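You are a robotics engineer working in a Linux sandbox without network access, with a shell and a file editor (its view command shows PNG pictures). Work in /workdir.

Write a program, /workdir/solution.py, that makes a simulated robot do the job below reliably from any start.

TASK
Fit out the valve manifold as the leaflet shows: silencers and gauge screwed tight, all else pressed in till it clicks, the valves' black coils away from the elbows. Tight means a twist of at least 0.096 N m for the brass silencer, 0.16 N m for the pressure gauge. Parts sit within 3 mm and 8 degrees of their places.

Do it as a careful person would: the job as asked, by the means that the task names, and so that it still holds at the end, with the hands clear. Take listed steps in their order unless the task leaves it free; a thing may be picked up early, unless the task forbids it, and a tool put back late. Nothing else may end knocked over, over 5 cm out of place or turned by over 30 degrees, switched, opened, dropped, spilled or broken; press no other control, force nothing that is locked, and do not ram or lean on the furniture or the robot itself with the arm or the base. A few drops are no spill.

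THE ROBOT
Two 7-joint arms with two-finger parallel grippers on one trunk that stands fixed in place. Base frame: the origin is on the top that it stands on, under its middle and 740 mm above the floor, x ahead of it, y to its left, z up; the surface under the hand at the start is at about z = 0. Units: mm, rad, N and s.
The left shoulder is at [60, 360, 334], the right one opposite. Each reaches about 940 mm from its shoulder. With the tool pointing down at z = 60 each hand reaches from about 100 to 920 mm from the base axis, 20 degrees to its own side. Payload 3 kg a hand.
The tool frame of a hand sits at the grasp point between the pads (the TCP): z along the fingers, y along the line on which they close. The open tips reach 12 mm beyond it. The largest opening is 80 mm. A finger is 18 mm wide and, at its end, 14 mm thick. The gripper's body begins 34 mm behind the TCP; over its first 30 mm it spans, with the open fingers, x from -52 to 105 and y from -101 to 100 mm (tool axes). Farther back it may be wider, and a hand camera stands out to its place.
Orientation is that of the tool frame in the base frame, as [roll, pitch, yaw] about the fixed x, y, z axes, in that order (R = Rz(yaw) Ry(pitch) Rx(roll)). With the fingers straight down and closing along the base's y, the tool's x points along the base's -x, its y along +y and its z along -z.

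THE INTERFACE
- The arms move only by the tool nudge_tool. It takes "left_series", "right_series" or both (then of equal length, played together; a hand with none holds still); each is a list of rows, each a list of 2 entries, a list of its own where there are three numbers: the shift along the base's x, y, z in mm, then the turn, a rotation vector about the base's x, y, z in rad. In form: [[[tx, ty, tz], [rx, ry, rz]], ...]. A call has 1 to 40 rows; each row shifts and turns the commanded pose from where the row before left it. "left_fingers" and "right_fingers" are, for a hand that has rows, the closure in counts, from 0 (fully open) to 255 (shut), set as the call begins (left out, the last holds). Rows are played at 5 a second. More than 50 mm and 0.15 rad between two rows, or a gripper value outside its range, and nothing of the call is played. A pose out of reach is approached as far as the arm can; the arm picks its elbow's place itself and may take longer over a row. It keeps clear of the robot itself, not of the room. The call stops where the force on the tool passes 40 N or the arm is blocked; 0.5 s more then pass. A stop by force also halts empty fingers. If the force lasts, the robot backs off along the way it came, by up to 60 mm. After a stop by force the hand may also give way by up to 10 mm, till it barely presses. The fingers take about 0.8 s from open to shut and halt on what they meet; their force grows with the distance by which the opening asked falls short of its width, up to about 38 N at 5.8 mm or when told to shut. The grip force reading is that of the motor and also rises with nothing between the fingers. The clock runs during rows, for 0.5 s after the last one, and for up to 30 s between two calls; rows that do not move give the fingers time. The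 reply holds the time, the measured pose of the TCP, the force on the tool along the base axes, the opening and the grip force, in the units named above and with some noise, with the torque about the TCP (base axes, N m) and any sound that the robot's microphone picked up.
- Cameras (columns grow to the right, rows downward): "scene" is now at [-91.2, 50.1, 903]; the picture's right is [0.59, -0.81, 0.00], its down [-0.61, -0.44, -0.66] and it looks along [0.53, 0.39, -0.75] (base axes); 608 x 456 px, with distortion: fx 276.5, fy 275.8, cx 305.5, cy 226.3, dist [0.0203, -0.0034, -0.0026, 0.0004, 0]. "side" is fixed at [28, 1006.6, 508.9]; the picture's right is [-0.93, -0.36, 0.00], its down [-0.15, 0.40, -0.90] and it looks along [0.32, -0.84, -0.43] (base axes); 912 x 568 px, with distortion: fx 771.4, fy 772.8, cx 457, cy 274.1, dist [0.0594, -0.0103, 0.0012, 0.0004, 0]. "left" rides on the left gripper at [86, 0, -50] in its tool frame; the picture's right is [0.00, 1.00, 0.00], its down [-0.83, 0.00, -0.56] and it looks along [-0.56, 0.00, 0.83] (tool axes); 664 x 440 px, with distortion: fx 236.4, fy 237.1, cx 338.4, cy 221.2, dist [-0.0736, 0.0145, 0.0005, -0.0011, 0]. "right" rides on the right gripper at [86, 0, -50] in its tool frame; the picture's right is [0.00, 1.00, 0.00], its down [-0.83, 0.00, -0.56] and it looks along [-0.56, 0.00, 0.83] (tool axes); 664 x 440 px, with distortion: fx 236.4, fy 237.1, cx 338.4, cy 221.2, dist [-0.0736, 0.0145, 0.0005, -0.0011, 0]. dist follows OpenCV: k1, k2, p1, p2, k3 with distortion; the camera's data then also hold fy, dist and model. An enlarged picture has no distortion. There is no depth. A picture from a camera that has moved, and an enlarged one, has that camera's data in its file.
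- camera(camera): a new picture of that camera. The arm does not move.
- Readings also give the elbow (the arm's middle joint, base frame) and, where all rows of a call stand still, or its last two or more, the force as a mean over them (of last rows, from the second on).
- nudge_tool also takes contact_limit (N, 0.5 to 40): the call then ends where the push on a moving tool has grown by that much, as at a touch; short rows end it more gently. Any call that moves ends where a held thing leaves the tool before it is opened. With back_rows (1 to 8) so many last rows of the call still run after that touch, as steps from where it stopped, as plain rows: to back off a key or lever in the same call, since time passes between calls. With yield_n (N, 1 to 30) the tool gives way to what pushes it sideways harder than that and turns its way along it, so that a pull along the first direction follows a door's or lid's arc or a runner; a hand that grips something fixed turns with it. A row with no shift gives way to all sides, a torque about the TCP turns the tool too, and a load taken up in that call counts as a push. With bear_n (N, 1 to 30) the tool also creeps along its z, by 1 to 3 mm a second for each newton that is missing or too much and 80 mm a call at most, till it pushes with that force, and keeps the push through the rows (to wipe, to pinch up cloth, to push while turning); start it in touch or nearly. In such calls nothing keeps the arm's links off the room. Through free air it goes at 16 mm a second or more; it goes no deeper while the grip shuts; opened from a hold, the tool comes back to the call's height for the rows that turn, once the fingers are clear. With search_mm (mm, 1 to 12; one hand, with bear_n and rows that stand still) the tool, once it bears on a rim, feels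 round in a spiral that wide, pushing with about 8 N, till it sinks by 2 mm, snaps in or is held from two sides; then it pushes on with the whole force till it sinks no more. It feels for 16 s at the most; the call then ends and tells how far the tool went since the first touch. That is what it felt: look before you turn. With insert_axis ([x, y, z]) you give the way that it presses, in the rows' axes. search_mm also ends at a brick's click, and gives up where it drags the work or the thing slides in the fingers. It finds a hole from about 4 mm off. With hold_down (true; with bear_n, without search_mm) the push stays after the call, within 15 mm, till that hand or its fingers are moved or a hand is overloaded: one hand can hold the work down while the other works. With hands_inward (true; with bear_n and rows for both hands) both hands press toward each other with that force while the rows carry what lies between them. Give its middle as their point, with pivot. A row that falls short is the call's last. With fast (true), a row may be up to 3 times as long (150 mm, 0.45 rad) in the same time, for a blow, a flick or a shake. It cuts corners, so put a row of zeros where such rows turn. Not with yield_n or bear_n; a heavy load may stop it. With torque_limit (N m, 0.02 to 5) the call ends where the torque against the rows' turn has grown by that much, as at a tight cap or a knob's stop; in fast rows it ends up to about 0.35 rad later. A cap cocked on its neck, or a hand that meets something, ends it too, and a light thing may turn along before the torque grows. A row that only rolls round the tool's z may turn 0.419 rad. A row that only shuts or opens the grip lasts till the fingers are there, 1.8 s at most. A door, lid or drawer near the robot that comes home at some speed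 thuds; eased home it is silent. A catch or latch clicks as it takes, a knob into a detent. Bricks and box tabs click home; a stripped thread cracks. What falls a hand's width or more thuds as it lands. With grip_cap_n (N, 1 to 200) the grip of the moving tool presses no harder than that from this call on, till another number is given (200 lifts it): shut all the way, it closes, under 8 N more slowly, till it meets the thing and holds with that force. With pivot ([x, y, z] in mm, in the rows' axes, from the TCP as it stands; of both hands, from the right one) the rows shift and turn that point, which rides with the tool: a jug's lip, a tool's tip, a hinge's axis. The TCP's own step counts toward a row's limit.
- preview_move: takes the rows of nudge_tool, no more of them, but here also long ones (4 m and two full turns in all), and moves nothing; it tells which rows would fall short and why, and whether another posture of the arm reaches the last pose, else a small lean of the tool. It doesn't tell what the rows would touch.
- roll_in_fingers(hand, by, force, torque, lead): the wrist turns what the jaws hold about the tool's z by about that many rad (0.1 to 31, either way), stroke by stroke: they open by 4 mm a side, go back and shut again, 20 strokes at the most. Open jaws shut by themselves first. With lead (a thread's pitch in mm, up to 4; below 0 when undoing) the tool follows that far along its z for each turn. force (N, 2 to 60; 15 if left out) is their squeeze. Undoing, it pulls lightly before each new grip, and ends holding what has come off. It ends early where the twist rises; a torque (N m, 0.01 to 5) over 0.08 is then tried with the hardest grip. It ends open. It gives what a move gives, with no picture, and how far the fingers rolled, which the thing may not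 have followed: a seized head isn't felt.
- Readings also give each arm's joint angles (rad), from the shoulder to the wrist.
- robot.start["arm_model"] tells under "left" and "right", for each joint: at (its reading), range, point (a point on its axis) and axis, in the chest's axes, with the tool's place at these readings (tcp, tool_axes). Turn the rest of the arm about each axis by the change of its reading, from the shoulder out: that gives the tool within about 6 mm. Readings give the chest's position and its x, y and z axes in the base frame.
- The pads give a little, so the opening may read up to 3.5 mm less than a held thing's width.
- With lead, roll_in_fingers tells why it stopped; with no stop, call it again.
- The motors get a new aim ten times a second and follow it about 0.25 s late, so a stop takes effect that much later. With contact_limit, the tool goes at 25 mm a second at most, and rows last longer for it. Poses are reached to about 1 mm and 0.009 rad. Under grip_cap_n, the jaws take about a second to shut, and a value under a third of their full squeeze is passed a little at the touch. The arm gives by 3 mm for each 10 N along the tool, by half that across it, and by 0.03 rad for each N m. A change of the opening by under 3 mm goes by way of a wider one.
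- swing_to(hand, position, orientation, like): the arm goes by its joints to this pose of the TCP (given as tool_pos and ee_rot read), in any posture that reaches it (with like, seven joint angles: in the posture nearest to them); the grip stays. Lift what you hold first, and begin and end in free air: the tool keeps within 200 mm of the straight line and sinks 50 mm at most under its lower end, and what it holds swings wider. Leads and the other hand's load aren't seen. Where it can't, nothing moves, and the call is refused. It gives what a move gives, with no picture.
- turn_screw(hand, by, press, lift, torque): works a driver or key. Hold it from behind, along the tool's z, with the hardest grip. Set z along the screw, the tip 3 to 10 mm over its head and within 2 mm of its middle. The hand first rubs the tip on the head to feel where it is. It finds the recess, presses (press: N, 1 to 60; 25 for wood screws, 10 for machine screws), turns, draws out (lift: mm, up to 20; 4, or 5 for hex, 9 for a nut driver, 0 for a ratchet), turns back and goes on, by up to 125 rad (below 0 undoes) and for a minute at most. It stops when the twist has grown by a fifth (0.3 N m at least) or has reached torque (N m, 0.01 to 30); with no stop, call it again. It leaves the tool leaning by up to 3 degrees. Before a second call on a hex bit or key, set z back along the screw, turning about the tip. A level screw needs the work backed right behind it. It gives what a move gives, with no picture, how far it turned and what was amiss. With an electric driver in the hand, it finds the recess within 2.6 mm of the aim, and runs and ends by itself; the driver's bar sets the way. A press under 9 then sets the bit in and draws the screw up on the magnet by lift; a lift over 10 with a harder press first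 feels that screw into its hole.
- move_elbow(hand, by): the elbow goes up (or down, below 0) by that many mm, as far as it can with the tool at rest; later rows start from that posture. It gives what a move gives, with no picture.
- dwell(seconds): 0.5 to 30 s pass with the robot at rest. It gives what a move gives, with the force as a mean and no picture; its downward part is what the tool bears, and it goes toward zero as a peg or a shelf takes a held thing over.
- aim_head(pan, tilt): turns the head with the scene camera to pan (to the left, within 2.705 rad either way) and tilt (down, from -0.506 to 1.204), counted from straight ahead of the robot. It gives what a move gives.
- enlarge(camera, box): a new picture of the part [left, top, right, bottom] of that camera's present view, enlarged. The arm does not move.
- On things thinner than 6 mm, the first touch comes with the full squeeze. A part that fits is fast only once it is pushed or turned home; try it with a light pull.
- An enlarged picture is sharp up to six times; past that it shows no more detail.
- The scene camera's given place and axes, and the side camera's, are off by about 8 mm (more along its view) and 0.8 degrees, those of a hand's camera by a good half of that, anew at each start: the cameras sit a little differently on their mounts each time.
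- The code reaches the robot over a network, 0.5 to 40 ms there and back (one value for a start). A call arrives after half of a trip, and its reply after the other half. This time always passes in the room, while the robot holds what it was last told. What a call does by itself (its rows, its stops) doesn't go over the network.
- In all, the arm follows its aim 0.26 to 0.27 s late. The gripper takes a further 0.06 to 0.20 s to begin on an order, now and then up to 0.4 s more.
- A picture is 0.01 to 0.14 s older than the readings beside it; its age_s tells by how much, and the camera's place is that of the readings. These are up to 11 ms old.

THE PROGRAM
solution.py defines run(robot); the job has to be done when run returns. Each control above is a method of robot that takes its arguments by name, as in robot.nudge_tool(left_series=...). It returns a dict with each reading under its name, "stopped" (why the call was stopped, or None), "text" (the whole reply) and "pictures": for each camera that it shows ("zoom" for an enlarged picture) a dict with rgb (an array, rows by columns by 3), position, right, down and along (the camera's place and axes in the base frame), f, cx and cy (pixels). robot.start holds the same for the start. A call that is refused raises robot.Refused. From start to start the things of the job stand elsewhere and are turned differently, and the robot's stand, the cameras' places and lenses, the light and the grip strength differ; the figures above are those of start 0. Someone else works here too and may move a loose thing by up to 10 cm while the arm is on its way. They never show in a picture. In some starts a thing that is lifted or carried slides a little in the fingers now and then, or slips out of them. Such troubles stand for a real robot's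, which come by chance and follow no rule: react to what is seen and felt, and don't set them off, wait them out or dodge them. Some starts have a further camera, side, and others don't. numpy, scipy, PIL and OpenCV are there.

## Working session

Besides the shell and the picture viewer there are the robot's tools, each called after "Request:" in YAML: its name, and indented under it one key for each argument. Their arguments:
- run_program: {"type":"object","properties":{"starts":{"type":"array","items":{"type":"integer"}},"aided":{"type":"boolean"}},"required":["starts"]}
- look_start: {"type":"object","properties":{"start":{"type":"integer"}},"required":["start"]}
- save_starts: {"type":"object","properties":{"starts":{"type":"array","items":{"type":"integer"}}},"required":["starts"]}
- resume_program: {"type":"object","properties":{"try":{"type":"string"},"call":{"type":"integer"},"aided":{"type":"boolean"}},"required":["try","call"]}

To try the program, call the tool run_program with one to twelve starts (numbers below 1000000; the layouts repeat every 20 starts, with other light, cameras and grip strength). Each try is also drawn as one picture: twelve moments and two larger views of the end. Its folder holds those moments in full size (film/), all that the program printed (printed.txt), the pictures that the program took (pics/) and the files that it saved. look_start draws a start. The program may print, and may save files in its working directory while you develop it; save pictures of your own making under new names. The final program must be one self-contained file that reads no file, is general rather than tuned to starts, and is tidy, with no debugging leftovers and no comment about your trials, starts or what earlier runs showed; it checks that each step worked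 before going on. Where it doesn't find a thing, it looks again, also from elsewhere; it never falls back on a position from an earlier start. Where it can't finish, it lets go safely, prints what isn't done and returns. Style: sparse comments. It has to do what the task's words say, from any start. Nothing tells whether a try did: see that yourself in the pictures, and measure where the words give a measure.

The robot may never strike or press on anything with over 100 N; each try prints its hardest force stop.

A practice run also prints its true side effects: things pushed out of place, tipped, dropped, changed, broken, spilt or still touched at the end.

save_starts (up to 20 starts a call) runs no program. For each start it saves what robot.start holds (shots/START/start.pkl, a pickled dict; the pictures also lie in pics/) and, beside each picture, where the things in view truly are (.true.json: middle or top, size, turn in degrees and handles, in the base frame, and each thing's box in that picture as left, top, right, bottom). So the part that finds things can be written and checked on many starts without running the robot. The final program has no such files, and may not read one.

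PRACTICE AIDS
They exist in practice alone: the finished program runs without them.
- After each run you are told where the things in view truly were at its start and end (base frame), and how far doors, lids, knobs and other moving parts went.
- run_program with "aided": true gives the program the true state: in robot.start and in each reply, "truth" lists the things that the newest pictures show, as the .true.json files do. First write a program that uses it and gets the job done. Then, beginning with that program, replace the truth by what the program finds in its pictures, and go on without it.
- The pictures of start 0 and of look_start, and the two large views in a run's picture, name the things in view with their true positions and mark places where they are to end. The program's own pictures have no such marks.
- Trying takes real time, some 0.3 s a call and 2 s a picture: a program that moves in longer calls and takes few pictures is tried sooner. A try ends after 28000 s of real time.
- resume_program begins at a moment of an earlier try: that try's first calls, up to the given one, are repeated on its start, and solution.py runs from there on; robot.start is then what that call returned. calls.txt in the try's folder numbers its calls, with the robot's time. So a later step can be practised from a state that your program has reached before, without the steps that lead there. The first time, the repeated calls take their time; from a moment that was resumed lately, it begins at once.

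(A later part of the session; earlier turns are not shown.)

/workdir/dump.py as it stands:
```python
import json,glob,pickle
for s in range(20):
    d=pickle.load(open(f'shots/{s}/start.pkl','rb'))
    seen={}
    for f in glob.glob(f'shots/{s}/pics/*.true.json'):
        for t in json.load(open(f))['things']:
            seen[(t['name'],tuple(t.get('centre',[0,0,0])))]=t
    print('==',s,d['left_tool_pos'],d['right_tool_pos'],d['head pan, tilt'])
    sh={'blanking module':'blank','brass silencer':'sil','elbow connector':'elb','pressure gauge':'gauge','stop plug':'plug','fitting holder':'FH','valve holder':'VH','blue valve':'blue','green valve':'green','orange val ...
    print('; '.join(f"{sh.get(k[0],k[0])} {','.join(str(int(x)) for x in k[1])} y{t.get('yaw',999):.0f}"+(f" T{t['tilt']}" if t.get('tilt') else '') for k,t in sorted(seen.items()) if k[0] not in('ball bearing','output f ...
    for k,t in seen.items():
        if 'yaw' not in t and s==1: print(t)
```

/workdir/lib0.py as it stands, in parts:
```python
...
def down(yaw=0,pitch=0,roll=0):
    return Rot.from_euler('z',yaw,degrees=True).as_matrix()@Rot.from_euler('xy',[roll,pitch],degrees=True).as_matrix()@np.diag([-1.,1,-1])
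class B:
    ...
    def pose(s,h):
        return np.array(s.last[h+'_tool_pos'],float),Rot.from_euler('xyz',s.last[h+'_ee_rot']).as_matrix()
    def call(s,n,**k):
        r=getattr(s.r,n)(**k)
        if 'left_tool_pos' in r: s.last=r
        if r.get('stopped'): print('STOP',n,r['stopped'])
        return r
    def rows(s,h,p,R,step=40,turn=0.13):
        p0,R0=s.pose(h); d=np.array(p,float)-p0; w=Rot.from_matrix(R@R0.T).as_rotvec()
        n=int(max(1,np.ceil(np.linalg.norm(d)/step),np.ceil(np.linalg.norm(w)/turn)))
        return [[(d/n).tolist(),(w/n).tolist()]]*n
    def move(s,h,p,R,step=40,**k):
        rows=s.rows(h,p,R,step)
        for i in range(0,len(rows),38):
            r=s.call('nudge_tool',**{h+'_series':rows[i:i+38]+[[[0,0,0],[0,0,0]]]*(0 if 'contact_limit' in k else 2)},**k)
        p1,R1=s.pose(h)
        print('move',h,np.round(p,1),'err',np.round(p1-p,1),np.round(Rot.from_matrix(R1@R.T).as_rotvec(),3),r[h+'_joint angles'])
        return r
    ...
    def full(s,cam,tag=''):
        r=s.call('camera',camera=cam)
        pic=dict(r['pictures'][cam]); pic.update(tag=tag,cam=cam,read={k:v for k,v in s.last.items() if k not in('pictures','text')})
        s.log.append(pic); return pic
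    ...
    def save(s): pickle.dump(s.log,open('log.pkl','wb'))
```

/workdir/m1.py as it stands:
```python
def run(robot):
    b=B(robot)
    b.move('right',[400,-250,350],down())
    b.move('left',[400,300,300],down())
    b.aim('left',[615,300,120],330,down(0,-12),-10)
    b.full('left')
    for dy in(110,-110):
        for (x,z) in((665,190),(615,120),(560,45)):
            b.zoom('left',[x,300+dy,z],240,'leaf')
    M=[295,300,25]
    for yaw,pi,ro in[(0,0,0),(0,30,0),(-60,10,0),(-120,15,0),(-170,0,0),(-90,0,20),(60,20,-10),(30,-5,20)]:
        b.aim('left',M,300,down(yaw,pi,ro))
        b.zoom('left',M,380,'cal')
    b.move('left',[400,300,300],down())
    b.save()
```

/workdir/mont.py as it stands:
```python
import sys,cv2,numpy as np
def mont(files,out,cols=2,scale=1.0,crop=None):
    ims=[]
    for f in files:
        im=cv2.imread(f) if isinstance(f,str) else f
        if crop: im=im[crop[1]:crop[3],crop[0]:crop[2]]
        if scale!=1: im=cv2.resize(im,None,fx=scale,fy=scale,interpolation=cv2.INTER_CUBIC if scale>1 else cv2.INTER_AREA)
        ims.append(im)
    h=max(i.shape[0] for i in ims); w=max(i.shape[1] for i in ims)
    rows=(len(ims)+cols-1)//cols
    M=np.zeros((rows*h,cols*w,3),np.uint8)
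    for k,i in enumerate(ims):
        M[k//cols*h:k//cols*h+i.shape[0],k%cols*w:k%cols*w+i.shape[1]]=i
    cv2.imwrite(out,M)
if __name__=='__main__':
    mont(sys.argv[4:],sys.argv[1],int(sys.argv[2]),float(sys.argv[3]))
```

View /workdir/v/a.png

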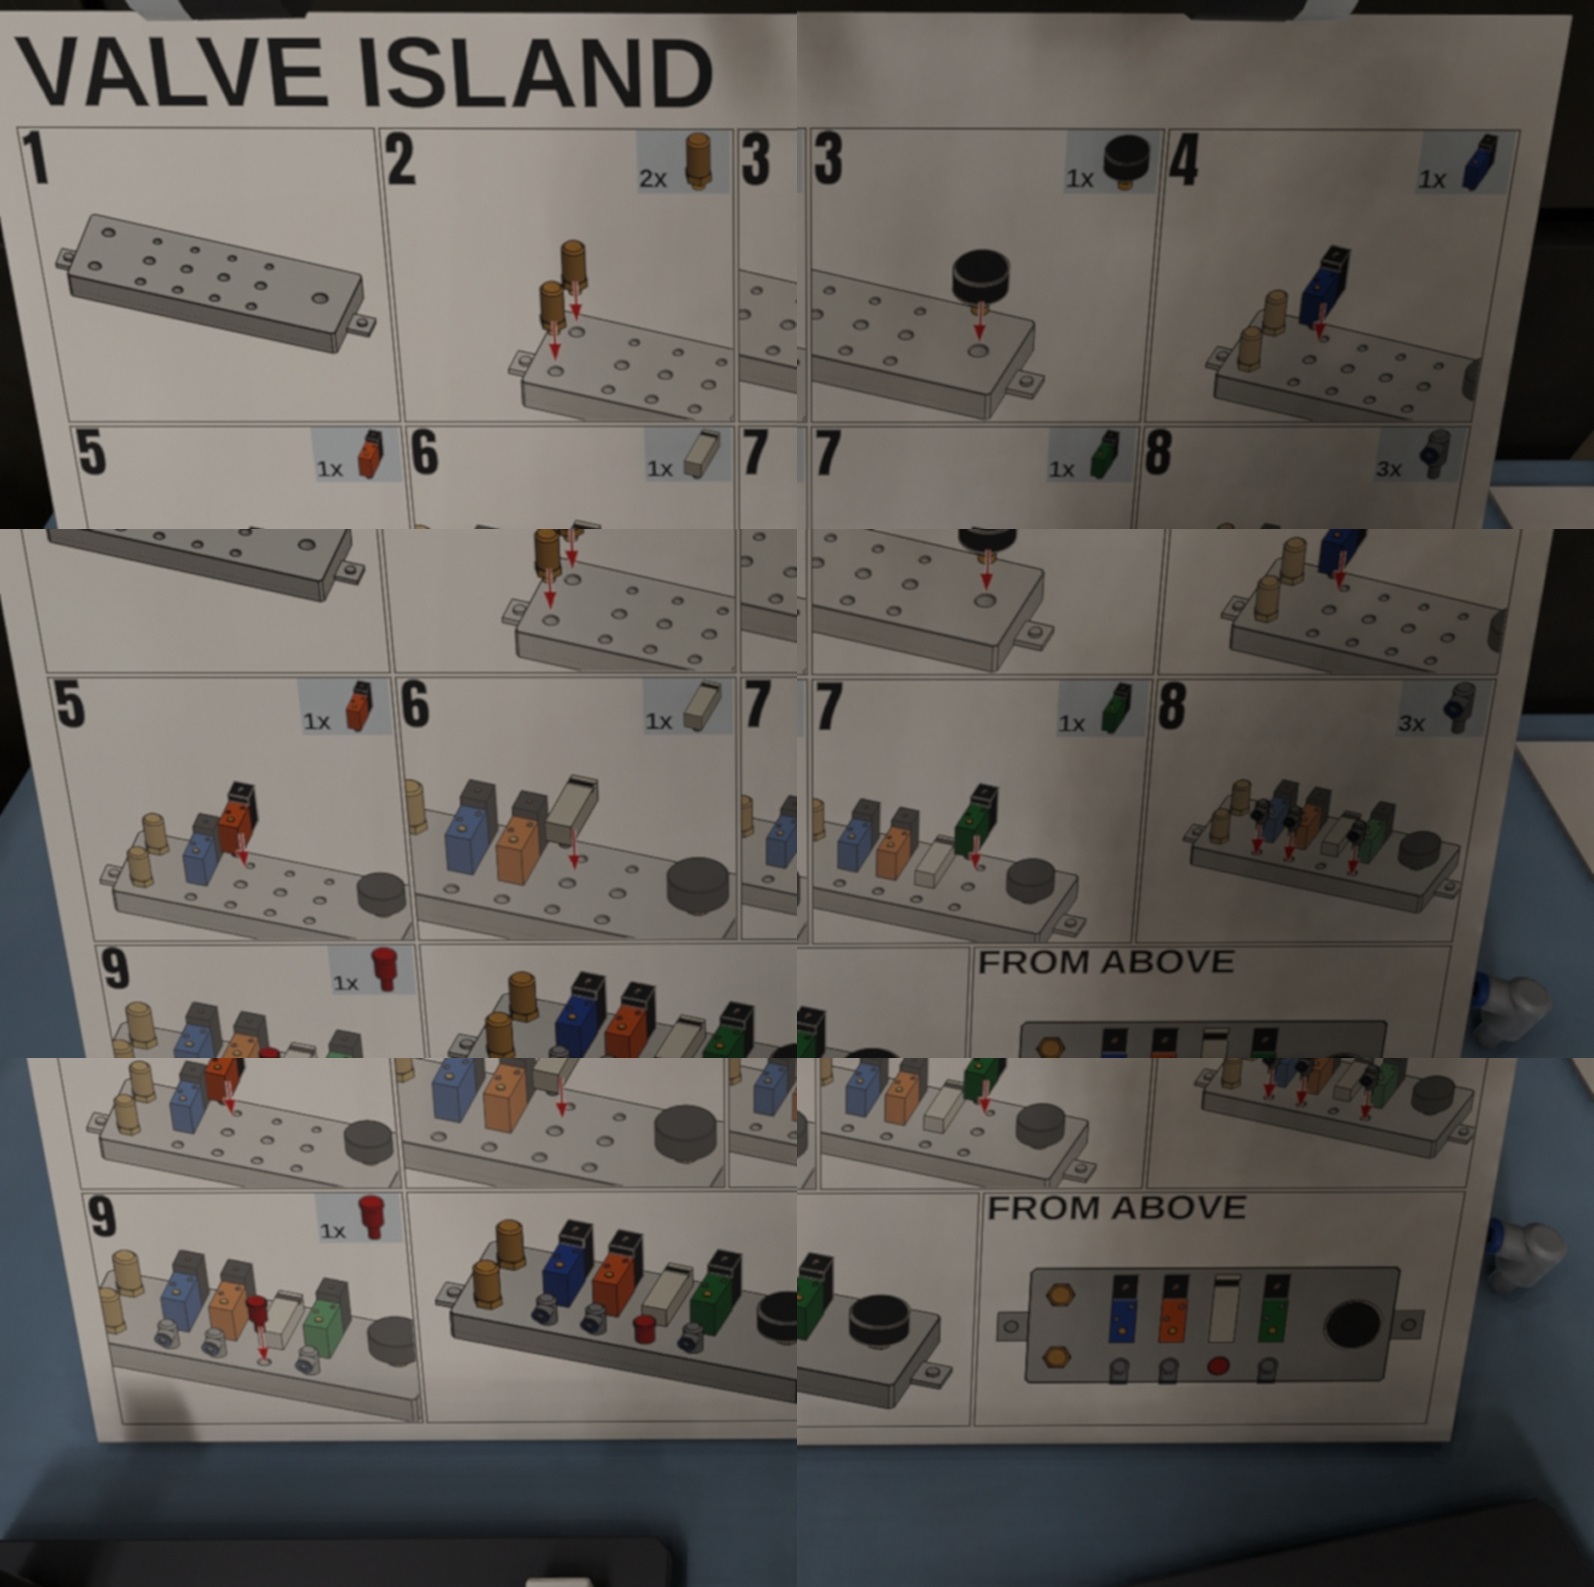

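```bash
cd /workdir
python3 - <<'E'
import pickle,cv2,json,numpy as np,glob
from mont import mont
def proj(P,X):
    v=(X-P['position'])@np.array([P['right'],P['down'],P['along']]).T
    x,y=v[...,0]/v[...,2],v[...,1]/v[...,2]; r2=x*x+y*y; k1,k2,p1,p2,_=P['dist']
    k=1+k1*r2+k2*r2*r2
    return np.stack([P['cx']+P['f']*(x*k+2*p1*x*y+p2*(r2+2*x*x)),P['cy']+P['fy']*(y*k+p1*(r2+2*y*y)+2*p2*x*y)],-1)
LF={0:(624,300),1:(574,150),2:(572,190),3:(624,150),4:(568,163),5:(574,150),6:(624,200),7:(624,200),8:(574,250),9:(609,203),10:(572,174),11:(624,250),12:(574,350),13:(566,156),14:(625,155),15:(569,155),16:(574,150),17:(623,157),18:(574,150),19:(574,250)}
ims=[]
for s in range(20):
    d=pickle.load(open(f'shots/{s}/start.pkl','rb')); P=d['pictures']['side']
    x0,y0=LF[s]
    t,y=np.meshgrid(np.linspace(0.42,0,130),np.linspace(y0+100,y0-230,330),indexing='ij')
    X=np.stack([x0-96+t*185,y,t*265],-1); uv=proj(P,X).astype(np.float32)
    ims.append(cv2.remap(P['rgb'][...,::-1].copy(),uv[...,0],uv[...,1],cv2.INTER_CUBIC))
mont(ims,'v/a.png',4,1.2)
ims=[]
for s in range(20):
    d=pickle.load(open(f'shots/{s}/start.pkl','rb')); P=d['pictures']['scene']
    x,y=np.meshgrid(np.arange(600,100,-2.),np.arange(700,-200,-2.),indexing='ij')
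    X=np.stack([x,y,25+0*x],-1); uv=proj(P,X).astype(np.float32)
    im=cv2.remap(P['rgb'][...,::-1].copy(),uv[...,0],uv[...,1],cv2.INTER_CUBIC)
    cv2.circle(im,((700-360)//2,(600-60)//2),100,(0,255,255),1); cv2.putText(im,str(s),(5,20),0,.7,(0,255,255),2)
    ims.append(im)
mont(ims,'v/b.png',4,1)
E
```

```text
(no output)
```

View /workdir/v/a.png

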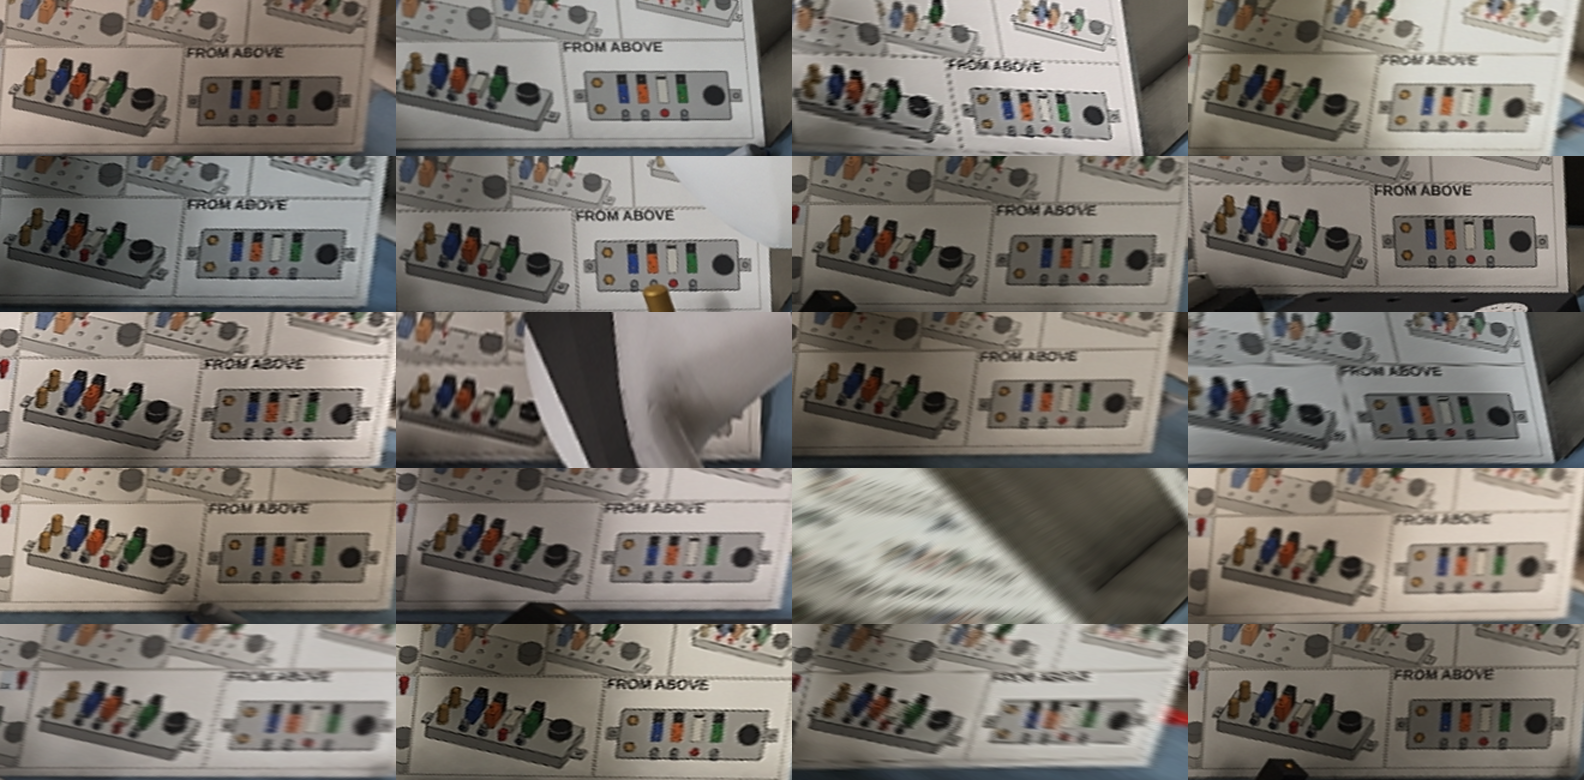

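View /workdir/v/b.png

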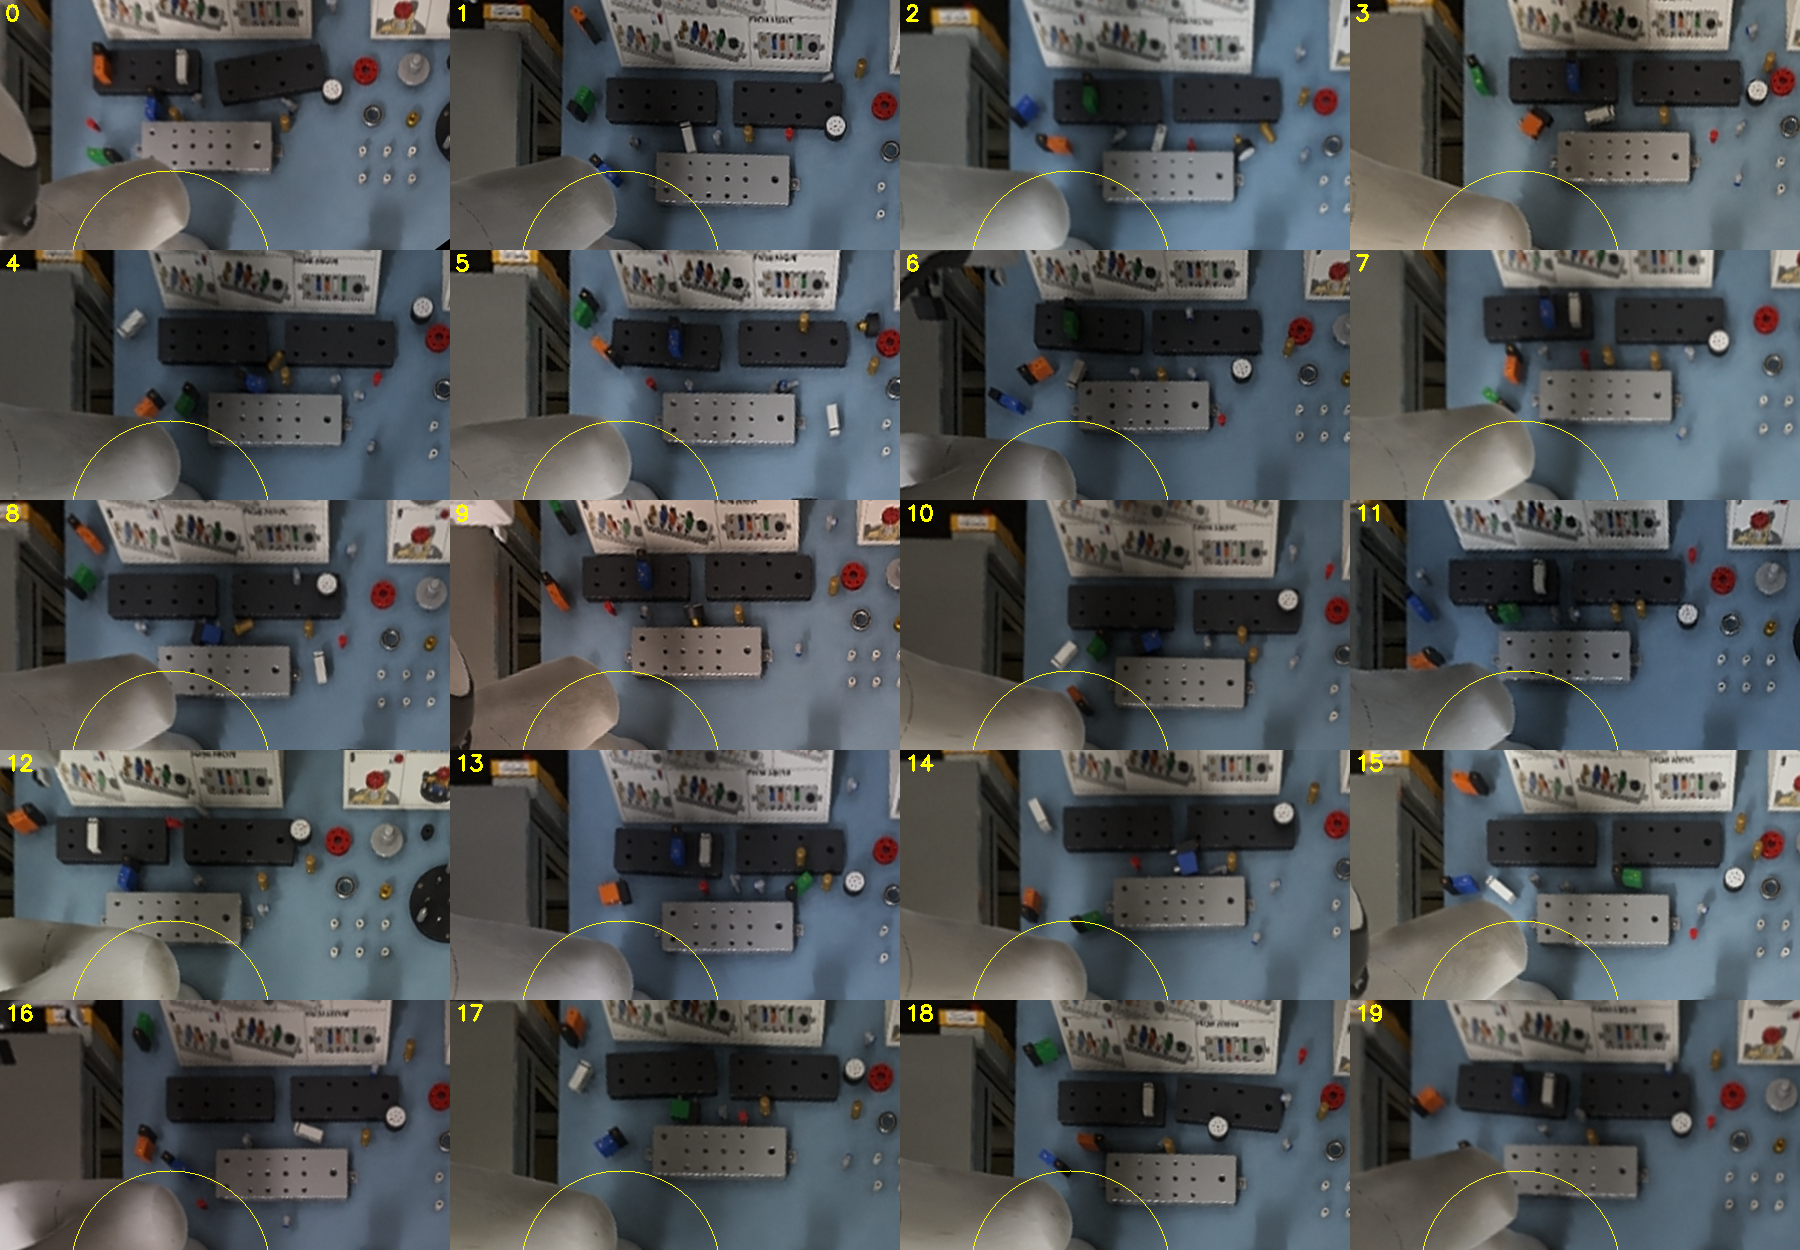

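```bash
cd /workdir; cat > kin.py <<'E'
import numpy as np, pickle
from scipy.spatial.transform import Rotation as Rot
def rodr(a,t):
    K=np.array([[0,-a[2],a[1]],[a[2],0,-a[0]],[-a[1],a[0],0]])
    return np.eye(3)+np.sin(t)[:,None,None]*K+(1-np.cos(t))[:,None,None]*(K@K)
class Arm:
    def __init__(s,m,chest):
        s.at=np.array(m['at']); s.lo,s.hi=np.array(m['range']).T
        s.pt=np.array(m['point'])+chest; s.ax=np.array(m['axis']); s.ax/=np.linalg.norm(s.ax,axis=1)[:,None]
        s.tcp=np.array(m['tcp'])+chest; s.R=Rot.from_matrix(np.array(m['tool_axes']).T).as_matrix()
    def fk(s,q):
        q=np.atleast_2d(q); n=len(q); R=np.tile(np.eye(3),(n,1,1)); t=np.zeros((n,3)); P=[];A=[]
        for j in range(7):
            P.append(R@s.pt[j]+t); A.append(R@s.ax[j])
            R=R@rodr(s.ax[j],q[:,j]-s.at[j]); t=P[-1]-R@s.pt[j]
        return R@s.tcp+t,R@s.R,np.stack(P,1),np.stack(A,1)
    def ik(s,p,Rt,q,margin=0.03,it=80):
        q=q.copy(); lo,hi=s.lo+margin,s.hi-margin
        for i in range(it):
            x,R,P,A=s.fk(q)
            e=np.c_[(p-x)/300,Rot.from_matrix(Rt@R.transpose(0,2,1)).as_rotvec()]
            J=np.concatenate([np.cross(A,x[:,None]-P)/300,A],2).transpose(0,2,1)
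            free=np.ones_like(q)
            for k in range(2):
                Jf=J*free[:,None]
                dq=(Jf.transpose(0,2,1)@np.linalg.solve(Jf@Jf.transpose(0,2,1)+1e-3*np.eye(6),e[...,None]))[...,0]
                free=free*~(((q<=lo)&(dq<0))|((q>=hi)&(dq>0)))
            dq*=np.minimum(1,0.5/np.maximum(np.abs(dq).max(1),1e-9))[:,None]
            q=np.clip(q+dq,lo,hi)
        return q,np.linalg.norm(e,axis=1)<2e-3
if __name__=='__main__':
    d=pickle.load(open('shots/0/start.pkl','rb'))
    np.set_printoptions(precision=2,suppress=True,linewidth=200)
    A={h:Arm(d['arm_model'][h],np.array([0,0,334.])) for h in('left','right')}
    print(A['left'].fk([-0.672, -1.724, 0.986, 3.039, 1.03, 1.737, -0.578])[0])
    for h in A:
        x,R,P,Ax=A[h].fk(np.zeros(7)); print(h,x,R,P,Ax,sep='\n')
    rng=np.random.default_rng(0)
    from lib0 import down
    a=A['left']
    for z in(30,60,110):
      for r in(130,150,170,190,210,230,250,270,290):
        out=[]
        for yaw in range(0,360,45):
            q,ok=a.ik(np.array([60+r,360,z]),down(yaw),rng.uniform(a.lo,a.hi,(150,7)))
            out.append(ok.sum())
            if yaw==0 and ok.any(): qq=q[ok][np.argmin(np.abs(q[ok][:,2]))]
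        print(z,r,out,qq if out[0] else '')
    a=A['right']
    for z in(20,60,110,200):
      for r in(740,760,780,800,820):
        q,ok=a.ik(np.array([60,-360,z])+r*np.array([.3,.954,0]),down(0),rng.uniform(a.lo,a.hi,(150,7)))
        print(z,r,ok.sum(),end='; ')
E
python3 kin.py
```

```text
[[281.05 299.94 251.11]]
left
[[ -28.05  359.88 1241.03]]
[[[ 1. -0. -0.]
  [ 0.  1. -0.]
  [ 0.  0.  1.]]]
[[[  60.    360.    334.  ]
  [  60.    360.    334.  ]
  [  60.02  359.96  650.03]
  [ 142.5   359.99  650.04]
  [  59.99  359.94 1034.05]
  [  59.99  359.94 1034.05]
  [ -28.04  359.88 1141.03]]]
[[[ 0.  0. -1.]
  [-0.  1.  0.]
  [ 0.  0. -1.]
  [-0.  1.  0.]
  [ 0.  0. -1.]
  [-0.  1.  0.]
  [ 0.  0. -1.]]]
right
[[ -27.93 -359.94 1240.94]]
[[[ 1.  0.  0.]
  [-0.  1.  0.]
  [-0. -0.  1.]]]
[[[  60.   -360.    334.  ]
  [  60.   -360.    334.  ]
  [  59.99 -360.01  649.99]
  [ 142.56 -359.99  650.01]
  [  60.02 -360.   1033.94]
  [  60.02 -360.   1033.94]
  [ -27.94 -359.95 1140.94]]]
[[[ 0.  0.  1.]
  [ 0.  1.  0.]
  [-0.  0.  1.]
  [ 0.  1. -0.]
  [-0.  0.  1.]
  [ 0.  1. -0.]
  [ 0.  0.  1.]]]
30 130 [np.int64(18), np.int64(33), np.int64(41), np.int64(36), np.int64(40), np.int64(31), np.int64(22), np.int64(35)] [ 0.3   0.22 -0.08  2.98  2.83  0.06 -2.61]
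30 150 [np.int64(72), np.int64(61), np.int64(66), np.int64(81), np.int64(73), np.int64(72), np.int64(70), np.int64(64)] [ 0.2   0.24 -0.02  2.92  2.83  0.01 -2.65]
30 170 [np.int64(78), np.int64(54), np.int64(80), np.int64(75), np.int64(75), np.int64(53), np.int64(86), np.int64(73)] [ 0.31  0.24 -0.01  2.91  2.55  0.01 -2.26]
30 190 [np.int64(78), np.int64(62), np.int64(75), np.int64(83), np.int64(80), np.int64(50), np.int64(87), np.int64(75)] [-0.34  0.24 -0.01  2.9  -2.32 -0.    1.98]
30 210 [np.int64(83), np.int64(81), np.int64(77), np.int64(90), np.int64(70), np.int64(91), np.int64(86), np.int64(77)] [ 0.27  0.25  0.08  2.88  2.15 -0.02 -1.8 ]
30 230 [np.int64(76), np.int64(81), np.int64(81), np.int64(79), np.int64(72), np.int64(75), np.int64(90), np.int64(80)] [ 0.51  0.24 -0.12  2.91  1.82  0.03 -1.43]
30 250 [np.int64(85), np.int64(89), np.int64(93), np.int64(82), np.int64(89), np.int64(81), np.int64(85), np.int64(83)] [-0.25  0.24 -0.1   2.9  -1.62 -0.02  1.27]
30 270 [np.int64(87), np.int64(93), np.int64(70), np.int64(88), np.int64(80), np.int64(92), np.int64(87), np.int64(75)] [-0.3   0.24 -0.02  2.9  -1.36 -0.    1.04]
30 290 [np.int64(85), np.int64(81), np.int64(75), np.int64(92), np.int64(55), np.int64(88), np.int64(88), np.int64(73)] [-0.01  0.21  0.05  3.    0.15 -0.07 -0.11]
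60 130 [np.int64(27), np.int64(42), np.int64(52), np.int64(51), np.int64(43), np.int64(43), np.int64(24), np.int64(45)] [-0.15  0.07  0.34  3.01  2.83 -0.07 -2.64]
60 150 [np.int64(55), np.int64(65), np.int64(57), np.int64(73), np.int64(76), np.int64(55), np.int64(53), np.int64(58)] [ 0.16  0.1  -0.33  2.95 -2.83 -0.1  -3.61]
60 170 [np.int64(77), np.int64(70), np.int64(57), np.int64(87), np.int64(69), np.int64(45), np.int64(71), np.int64(59)] [ 0.17  0.13 -0.32  2.89 -2.83 -0.13 -3.59]
60 190 [np.int64(69), np.int64(55), np.int64(55), np.int64(83), np.int64(56), np.int64(52), np.int64(67), np.int64(63)] [ 0.18  0.16 -0.31  2.83 -2.83 -0.16 -3.57]
60 210 [np.int64(53), np.int64(44), np.int64(35), np.int64(66), np.int64(52), np.int64(53), np.int64(68), np.int64(57)] [ 0.2   0.2  -0.31  2.77 -2.83 -0.2  -3.56]
60 230 [np.int64(31), np.int64(36), np.int64(34), np.int64(23), np.int64(17), np.int64(34), np.int64(27), np.int64(13)] [-0.2   0.23  0.3   2.7   2.83 -0.23 -2.75]
60 250 [np.int64(92), np.int64(97), np.int64(47), np.int64(85), np.int64(52), np.int64(83), np.int64(98), np.int64(72)] [-0.22  0.27  0.31  2.64  2.82 -0.26 -2.74]
60 270 [np.int64(82), np.int64(94), np.int64(54), np.int64(104), np.int64(57), np.int64(92), np.int64(87), np.int64(81)] [ 0.21  0.3  -0.3   2.58 -2.83 -0.29 -3.51]
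60 290 [np.int64(99), np.int64(94), np.int64(57), np.int64(94), np.int64(63), np.int64(100), np.int64(98), np.int64(84)] [ 0.22  0.34 -0.3   2.51 -2.83 -0.32 -3.5 ]
110 130 [np.int64(0), np.int64(0), np.int64(0), np.int64(0), np.int64(0), np.int64(0), np.int64(0), np.int64(0)] 
110 150 [np.int64(14), np.int64(28), np.int64(26), np.int64(29), np.int64(28), np.int64(21), np.int64(23), np.int64(26)] [-0.77 -0.17  0.61  2.97 -2.83 -0.32 -3.6 ]
110 170 [np.int64(25), np.int64(32), np.int64(20), np.int64(20), np.int64(25), np.int64(29), np.int64(30), np.int64(19)] [ 0.99 -0.13 -0.85  2.91  2.83 -0.33 -2.71]
110 190 [np.int64(27), np.int64(28), np.int64(32), np.int64(30), np.int64(31), np.int64(34), np.int64(27), np.int64(20)] [-1.32 -0.11  1.2   2.85 -2.83 -0.35 -3.56]
110 210 [np.int64(24), np.int64(28), np.int64(29), np.int64(29), np.int64(19), np.int64(28), np.int64(24), np.int64(21)] [ 1.68 -0.4  -1.41  2.89  2.21 -0.5  -1.98]
110 230 [np.int64(27), np.int64(23), np.int64(15), np.int64(26), np.int64(32), np.int64(37), np.int64(27), np.int64(25)] [ 1.06  0.12 -1.16  2.72 -2.83 -0.38 -3.53]
110 250 [np.int64(19), np.int64(25), np.int64(30), np.int64(19), np.int64(21), np.int64(24), np.int64(27), np.int64(22)] [ 0.83  0.15 -0.93  2.66 -2.82 -0.41 -3.53]
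110 270 [np.int64(79), np.int64(76), np.int64(66), np.int64(97), np.int64(50), np.int64(72), np.int64(76), np.int64(82)] [-0.7   0.19  0.8   2.6   2.81 -0.43 -2.75]
110 290 [np.int64(81), np.int64(73), np.int64(63), np.int64(98), np.int64(64), np.int64(72), np.int64(87), np.int64(84)] [ 0.57  0.22 -0.65  2.53 -2.83 -0.45 -3.5 ]
20 740 63; 20 760 53; 20 780 63; 20 800 0; 20 820 0; 60 740 69; 60 760 62; 60 780 71; 60 800 75; 60 820 0; 110 740 66; 110 760 63; 110 780 63; 110 800 83; 110 820 0; 200 740 64; 200 760 59; 200 780 69; 200 800 72; 200 820 0; 
```

```bash
cd /workdir; sed -n '1,/^if __name__/p' kin.py | head -n -1 > kin0.py; cat > m2.py <<'E'
def prev(b,h,pts):
    p,R=b.pose(h); rows=[]
    for p1,R1 in pts:
        rows.append([(np.array(p1)-p).tolist(),Rot.from_matrix(R1@R.T).as_rotvec().tolist()]); p,R=np.array(p1,float),R1
    r=b.r.preview_move(**{h+'_series':rows}); print('PREV',[list(x[0]) for x in pts],r['text'],[k for k in r])
def swing(b,h,p,R,q):
    try:
        r=b.call('swing_to',hand=h,position=[float(x) for x in p],orientation=Rot.from_matrix(R).as_euler('xyz').tolist(),like=[float(x) for x in q])
        print('swing',p,np.round(q,2),'->',r[h+'_joint angles'],r[h+'_tool_pos'],r['time'],r['stopped'])
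    except b.r.Refused as e: print('refused',p,np.round(q,2),e)
def run(robot):
    np.set_printoptions(precision=3,suppress=True,linewidth=200)
    b=B(robot); A={h:Arm(robot.start['arm_model'][h],np.array([0,0,334.])) for h in('left','right')}
    b.move('right',[400,-250,350],down())
    b.move('left',[420,360,250],down())
    b.move('left',[420,360,110],down())
    for x in(300,260,220): prev(b,'left',[([x,360,110],down()),([x,360,40],down())])
    prev(b,'left',[([420,360,40],down(90))]+[([x,360,40],down(90)) for x in(340,300,260,220,200)])
    for x in(360,330,300,270):
        b.move('left',[x,360,110],down())
    b.move('left',[400,360,150],down())
    a=A['left']
    p=np.array([300,360,130.]); R=down(0)
    q,ok=a.ik(p,R,np.array([[0.5,0.2,-0.6,2.7,2.7,-0.3,-2.6]]),0.15); print(ok)
    swing(b,'left',p,R,q[0])
    b.full('scene');b.full('side')
    for x in(300,260,230): b.move('left',[x,360,95],down())
    b.full('scene');b.full('side')
    for x in(220,200,180): prev(b,'left',[([x,360,95],down()),([x,360,40],down())])
    b.move('left',[280,360,95],down(90))
    for x in(240,220,200,180): prev(b,'left',[([x,360,95],down(90)),([x,360,40],down(90))])
    for p in([280,480,95],[280,250,95],[350,250,95],[400,250,95],[400,250,150],[400,250,200]): b.move('left',p,down(90))
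    b.save()
E
cat lib0.py kin0.py m2.py > solution.py
```

```text
(no output)
```

Request:
run_program:
  starts: [0]

```text
start 0: the program ran to its end; ended at 34 s after 34 calls; force stops 0; side effects: none; picture: runs/004_start0/film.png
truly, at the start (base frame, mm): blue valve middle [377.0, 404.0, 27.0], turned -97.0 degrees; orange valve middle [455.0, 503.0, 35.0], turned -90.0 degrees; green valve middle [275.0, 502.0, 27.0], turned 175.0 degrees; blanking module middle [455.0, 347.0, 23.0], turned -90.0 degrees; elbow connector middle [390.0, 317.0, 19.0], turned -170.0 degrees; elbow connector middle [583.0, 49.0, 19.0], turned 160.0 degrees; elbow connector middle [392.0, 135.0, 7.0], turned -29.0 degrees; stop plug middle [342.0, 530.0, 17.0], turned -6.0 degrees; brass silencer middle [360.0, 360.0, 23.0], turned -62.0 degrees; brass silencer middle [345.0, 141.0, 23.0], turned 146.0 degrees; pressure gauge middle [403.0, 47.0, 22.0], turned -3.0 degrees; output flange middle [460.0, -20.0, 7.0], turned -90.0 degrees; pin carrier middle [455.0, -115.0, 29.0], turned -75.0 degrees; ball bearing middle [370.0, -35.0, 6.0], turned -90.0 degrees; valve holder middle [455.0, 425.0, 10.0], turned -90.0 degrees; fitting holder middle [449.0, 173.0, 10.0], turned -81.0 degrees
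truly, at the end (base frame, mm): blue valve middle [377.0, 404.0, 27.0], turned -97.0 degrees; orange valve middle [455.0, 503.0, 35.0], turned -90.0 degrees; green valve middle [275.0, 502.0, 27.0], turned 175.0 degrees; blanking module middle [455.0, 347.0, 23.0], turned -90.0 degrees; elbow connector middle [390.0, 317.0, 19.0], turned -170.0 degrees; elbow connector middle [583.0, 49.0, 19.0], turned 160.0 degrees; elbow connector middle [392.0, 135.0, 7.0], turned -29.0 degrees; stop plug middle [342.0, 530.0, 17.0], turned -6.0 degrees; brass silencer middle [360.0, 360.0, 23.0], turned -62.0 degrees; brass silencer middle [345.0, 141.0, 23.0], turned 146.0 degrees; pressure gauge middle [403.0, 47.0, 22.0], turned -3.0 degrees; fitting holder middle [449.0, 173.0, 10.0], turned -81.0 degrees; valve holder middle [455.0, 425.0, 10.0], turned -90.0 degrees; leaflet middle [624.0, 300.0, 133.0], turned -90.0 degrees; output flange middle [460.0, -20.0, 7.0], turned -90.0 degrees; ring roller middle [295.0, -15.0, 10.0], turned -90.0 degrees
200, 360, 95], [200, 360, 40]] left hand would fall short: row 1, 2 (row 1: the arm would meet the robot's body; short by 62.0 mm and 0.0 rad; no clear posture reaches the last pose from here) ['stopped', 'text', 'left hand would fall short', 'pictures']
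PREV [[180, 360, 95], [180, 360, 40]] left hand would fall short: row 1, 2 (row 1: the arm would meet the robot's body; short by 82.0 mm and 0.0 rad; no clear posture reaches the last pose from here) ['stopped', 'text', 'left hand would fall short', 'pictures']
move left [280 360  95] err [ 1.1 -0.4  0.2] [ 0.     0.006 -0.   ] [2.135, -0.182, -1.969, 2.768, 2.637, -0.349, -0.93]
PREV [[240, 360, 95], [240, 360, 40]] left hand would fall short: row 1, 2 (row 1: the arm would meet the robot's body; short by 23.0 mm and 0.0 rad; no clear posture reaches the last pose from here; it does with the tool turned by [-0.367, 0.367, 0.0] rad about the base axes) ['stopped', 'text', 'left hand would fall short', 'pictures']
PREV [[220, 360, 95], [220, 360, 40]] left hand would fall short: row 1, 2 (row 1: the arm would meet the robot's body; short by 43.0 mm and 0.0 rad; no clear posture reaches the last pose from here) ['stopped', 'text', 'left hand would fall short', 'pictures']
PREV [[200, 360, 95], [200, 360, 40]] left hand would fall short: row 1, 2 (row 1: the arm would meet the robot's body; short by 63.0 mm and 0.0 rad; no clear posture reaches the last pose from here) ['stopped', 'text', 'left hand would fall short', 'pictures']
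PREV [[180, 360, 95], [180, 360, 40]] left hand would fall short: row 1, 2 (row 1: the arm would meet the robot's body; short by 83.0 mm and 0.0 rad; no clear posture reaches the last pose from here) ['stopped', 'text', 'left hand would fall short', 'pictures']
move left [280 480  95] err [ 0.  -0.8 -0.4] [ 0.003  0.001 -0.004] [1.674, -0.276, -1.972, 2.712, 2.445, -0.407, -1.232]
move left [280 250  95] err [ 1.5  1.1 -0.1] [-0.002 -0.008  0.004] [2.562, -0.283, -1.895, 2.737, 2.398, -0.407, -0.211]
move left [350 250  95] err [-1.4  0.8 -1.5] [-0.     0.006  0.004] [2.604, -0.463, -2.046, 2.539, 2.288, -0.55, -0.278]
move left [400 250  95] err [-1.  -1.8  1. ] [-0.    -0.006 -0.003] [2.805, -0.463, -2.325, 2.342, 2.484, -0.565, -0.572]
move left [400 250 150] err [ -1.3  -0.8 -36.2] [-0.    -0.006 -0.003] [2.854, -0.391, -2.403, 2.325, 2.644, -0.574, -0.737]
move left [400 250 200] err [ -2.1  -0.8 -77.4] [-0.007 -0.011 -0.003] [2.855, -0.354, -2.423, 2.327, 2.71, -0.574, -0.806]
```

```bash
cd /workdir; head -20 runs/004_start0/printed.txt | cut -c1-420;  python3 - <<'E'
import pickle,cv2
from mont import mont
L=pickle.load(open('runs/004_start0/log.pkl','rb'))
mont([p['rgb'][:,:,::-1].copy() for p in L[2:]],'v/a.png',2,0.8)
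E
```

```text
move right [ 400 -250  350] err [ 1.  -3.3 -0.5] [0. 0. 0.] [0.469, -0.62, -0.15, 2.609, -0.094, 1.148, 0.387]
move left [420 360 250] err [ 0.  -1.  -1.9] [-0.     0.    -0.001] [-0.201, -0.471, 0.215, 2.772, 0.131, 0.836, -0.096]
move left [420 360 110] err [-0.3 -0.2  1.8] [-0.     0.    -0.001] [-0.241, -0.051, 0.251, 2.854, 0.038, 0.339, -0.026]
PREV [[300, 360, 110], [300, 360, 40]] left hand would fall short: row 1, 2 (row 1: joint 4 at its end (1 is at the shoulder); short by 20.0 mm and 0.0 rad; another posture of the arm reaches the last pose) ['stopped', 'text', 'left hand would fall short', 'pictures']
PREV [[260, 360, 110], [260, 360, 40]] left hand would fall short: row 1, 2 (row 1: joint 4 at its end (1 is at the shoulder); short by 60.0 mm and 0.0 rad; no clear posture reaches the last pose from here; it does with the tool turned by [-0.192, 0.192, 0.0] rad about the base axes) ['stopped', 'text', 'left hand would fall short', 'pictures']
PREV [[220, 360, 110], [220, 360, 40]] left hand would fall short: row 1, 2 (row 1: the arm would meet the robot's body; short by 105.0 mm and 0.0 rad; no clear posture reaches the last pose from here) ['stopped', 'text', 'left hand would fall short', 'pictures']
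PREV [[420, 360, 40], [340, 360, 40], [300, 360, 40], [260, 360, 40], [220, 360, 40], [200, 360, 40]] left hand would fall short: row 5, 6 (row 5: the arm would meet the robot's body; short by 41.0 mm and 0.0 rad; no clear posture reaches the last pose from here) ['stopped', 'text', 'left hand would fall short', 'pictures']
move left [360 360 110] err [ 0.8  1.3 -0.6] [-0.     0.    -0.001] [-0.188, -0.19, 0.232, 3.032, 0.148, 0.298, -0.103]
move left [330 360 110] err [ 0.5 -0.5  0.2] [-0.     0.    -0.001] [-0.911, -0.571, 1.29, 3.033, 1.138, 0.607, -0.728]
move left [300 360 110] err [20.3  0.   0.6] [-0.001  0.003 -0.001] [-0.99, -1.014, 1.494, 3.03, 1.422, 1.028, -0.857]
move left [270 360 110] err [50.3  0.   0.5] [-0.001  0.003 -0.001] [-0.988, -1.014, 1.494, 3.03, 1.422, 1.028, -0.857]
move left [400 360 150] err [1.6 0.  0.9] [ 0.    -0.006 -0.   ] [-1.218, -1.016, 1.436, 2.8, 1.25, 1.091, -0.836]
[False]
swing [300. 360. 130.] [ 1.71 -0.17 -1.57  2.73  2.71 -0.43 -2.61] -> [1.686, -0.222, -1.531, 2.714, 2.656, -0.485, -2.55] [300.1, 360.3, 130.4] 19.6 None
move left [300 360  95] err [-1.6  0.8  0.5] [0.007 0.    0.   ] [2.079, -0.269, -1.864, 2.756, 2.412, -0.403, -2.25]
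move left [260 360  95] err [ 2.3  0.3 -1. ] [-0.006  0.002  0.   ] [1.871, -0.199, -1.66, 2.852, 2.513, -0.332, -2.332]
move left [230 360  95] err [32.3  0.2 -1. ] [-0.006  0.002  0.   ] [1.871, -0.199, -1.66, 2.852, 2.513, -0.332, -2.33]
PREV [[220, 360, 95], [220, 360, 40]] left hand would fall short: row 1, 2 (row 1: the arm would meet the robot's body; short by 42.0 mm and 0.0 rad; no clear posture reaches the last pose from here) ['stopped', 'text', 'left hand would fall short', 'pictures']
PREV [[200, 360, 95], [200, 360, 40]] left hand would fall short: row 1, 2 (row 1: the arm would meet the robot's body; short by 62.0 mm and 0.0 rad; no clear posture reaches the last pose from here) ['stopped', 'text', 'left hand would fall short', 'pictures']
PREV [[180, 360, 95], [180, 360, 40]] left hand would fall short: row 1, 2 (row 1: the arm would meet the robot's body; short by 82.0 mm and 0.0 rad; no clear posture reaches the last pose from here) ['stopped', 'text', 'left hand would fall short', 'pictures']
```

View /workdir/v/a.png

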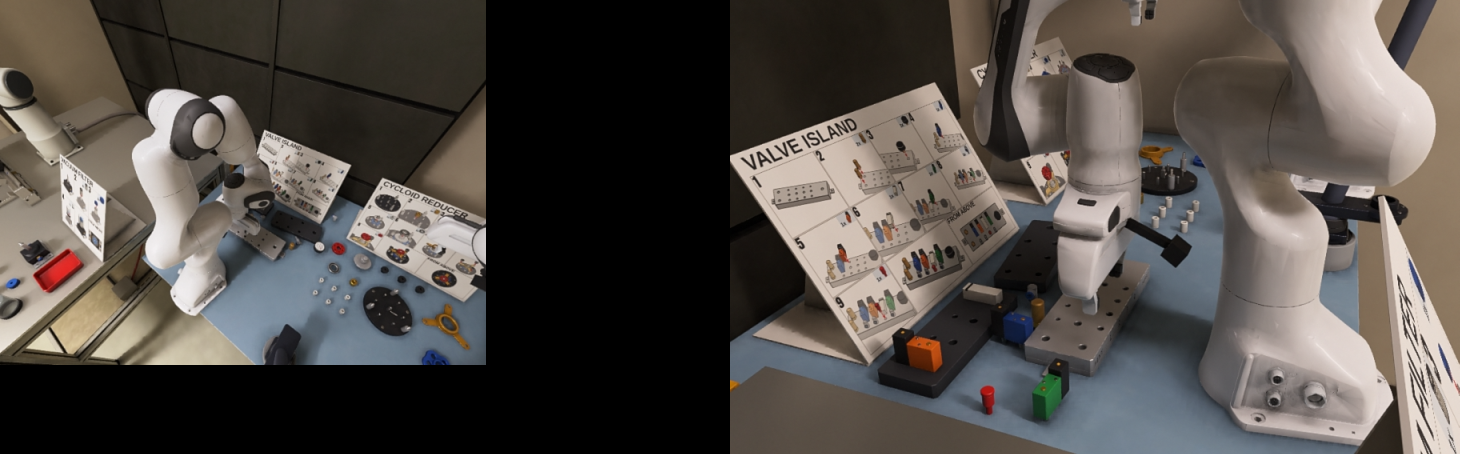

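```bash
cd /workdir; cat > m2h.py <<'E'
def prev(b,h,pts):
    p,R=b.pose(h); rows=[]
    for p1,R1 in pts:
        rows.append([(np.array(p1)-p).tolist(),Rot.from_matrix(R1@R.T).as_rotvec().tolist()]); p,R=np.array(p1,float),R1
    r=b.r.preview_move(**{h+'_series':rows}); print('PREV',np.round(pts[-1][0]),r['text'][10:].replace('would fall short','').replace('reaches the last pose','ok'))
def swing(b,h,p,R,q):
    try:
        r=b.call('swing_to',hand=h,position=[float(x) for x in p],orientation=Rot.from_matrix(R).as_euler('xyz').tolist(),like=[float(x) for x in q])
        print('swing',np.round(p),np.round(q,2),'->',r[h+'_joint angles'],r[h+'_tool_pos'],r['time'],r['stopped'])
    except b.r.Refused as e: print('refused',np.round(p),np.round(q,2),e)
E
cat > m3.py <<'E'
def run(robot):
    np.set_printoptions(precision=3,suppress=True,linewidth=200)
    b=B(robot); A={h:Arm(robot.start['arm_model'][h],np.array([0,0,334.])) for h in('left','right')}
    b.move('right',[400,-250,350],down())
    a=A['left']; az=-0.95
    P=lambda r,z,az=az: np.array([60+r*np.cos(az),360+r*np.sin(az),z])
    b.move('left',P(370,200),down(-54))
    b.move('left',P(370,110),down(-54))
    R=down(-54+180)
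    q,ok=a.ik(P(260,110),R,np.array([[1.6,0.2,-0.6,2.7,2.7,-0.4,0.3]]),0.05); print(ok)
    swing(b,'left',P(260,110),R,q[0])
    b.move('left',P(230,60),R)
    q,ok=a.ik(P(230,60),R,np.array([[0.75,0.2,0.3,2.7,2.7,-0.2,0.3]]),0.05); print(ok)
    swing(b,'left',P(230,60),R,q[0])
    for r in(200,180,160,140): prev(b,'left',[(P(r,60),R)])
    for r in(200,180,160):
        q,ok=a.ik(P(r,60),R,q,0.05); print(ok)
        swing(b,'left',P(r,60),R,q[0])
    b.full('scene');b.full('side')
    for r in(180,160,140): b.move('left',P(r,50),R)
    b.move('left',P(230,50),R)
    for z in (30,50,80):
      for yaw in(126,36,-54): prev(b,'left',[(P(230,z),down(yaw+1)),(P(120,z),down(yaw+1))])
    b.move('left',P(260,110),R)
    q,ok=a.ik(P(370,200),down(-54),np.array([[0.9,-0.3,0,2.7,0,0.6,0]]),0.05)
    swing(b,'left',P(370,200),down(-54),q[0])
    # hands near each other
    b.move('left',[400,150,330],down(0))
    RL=down(-90,0,0); RR=down(0,0,90)
    b.move('left',[400,0,300],RL)
    b.move('right',[400,-200,280],down(0,0,45))
    RR=down(90)@Rot.from_euler('y',90,degrees=True).as_matrix()
    print(RL,RR)
    if RR[1,2]<0: RR=down(90)@Rot.from_euler('y',-90,degrees=True).as_matrix()
    b.move('right',[400,-150,280],RR)
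    b.full('scene');b.full('side');b.full('right');b.full('left')
    for z in(300,285,270,250,200): prev(b,'right',[([400,-150,z],RR),([400,20,z],RR)])
    b.save()
E
cat lib0.py kin0.py m2h.py m3.py > solution.py
```

```text
(no output)
```

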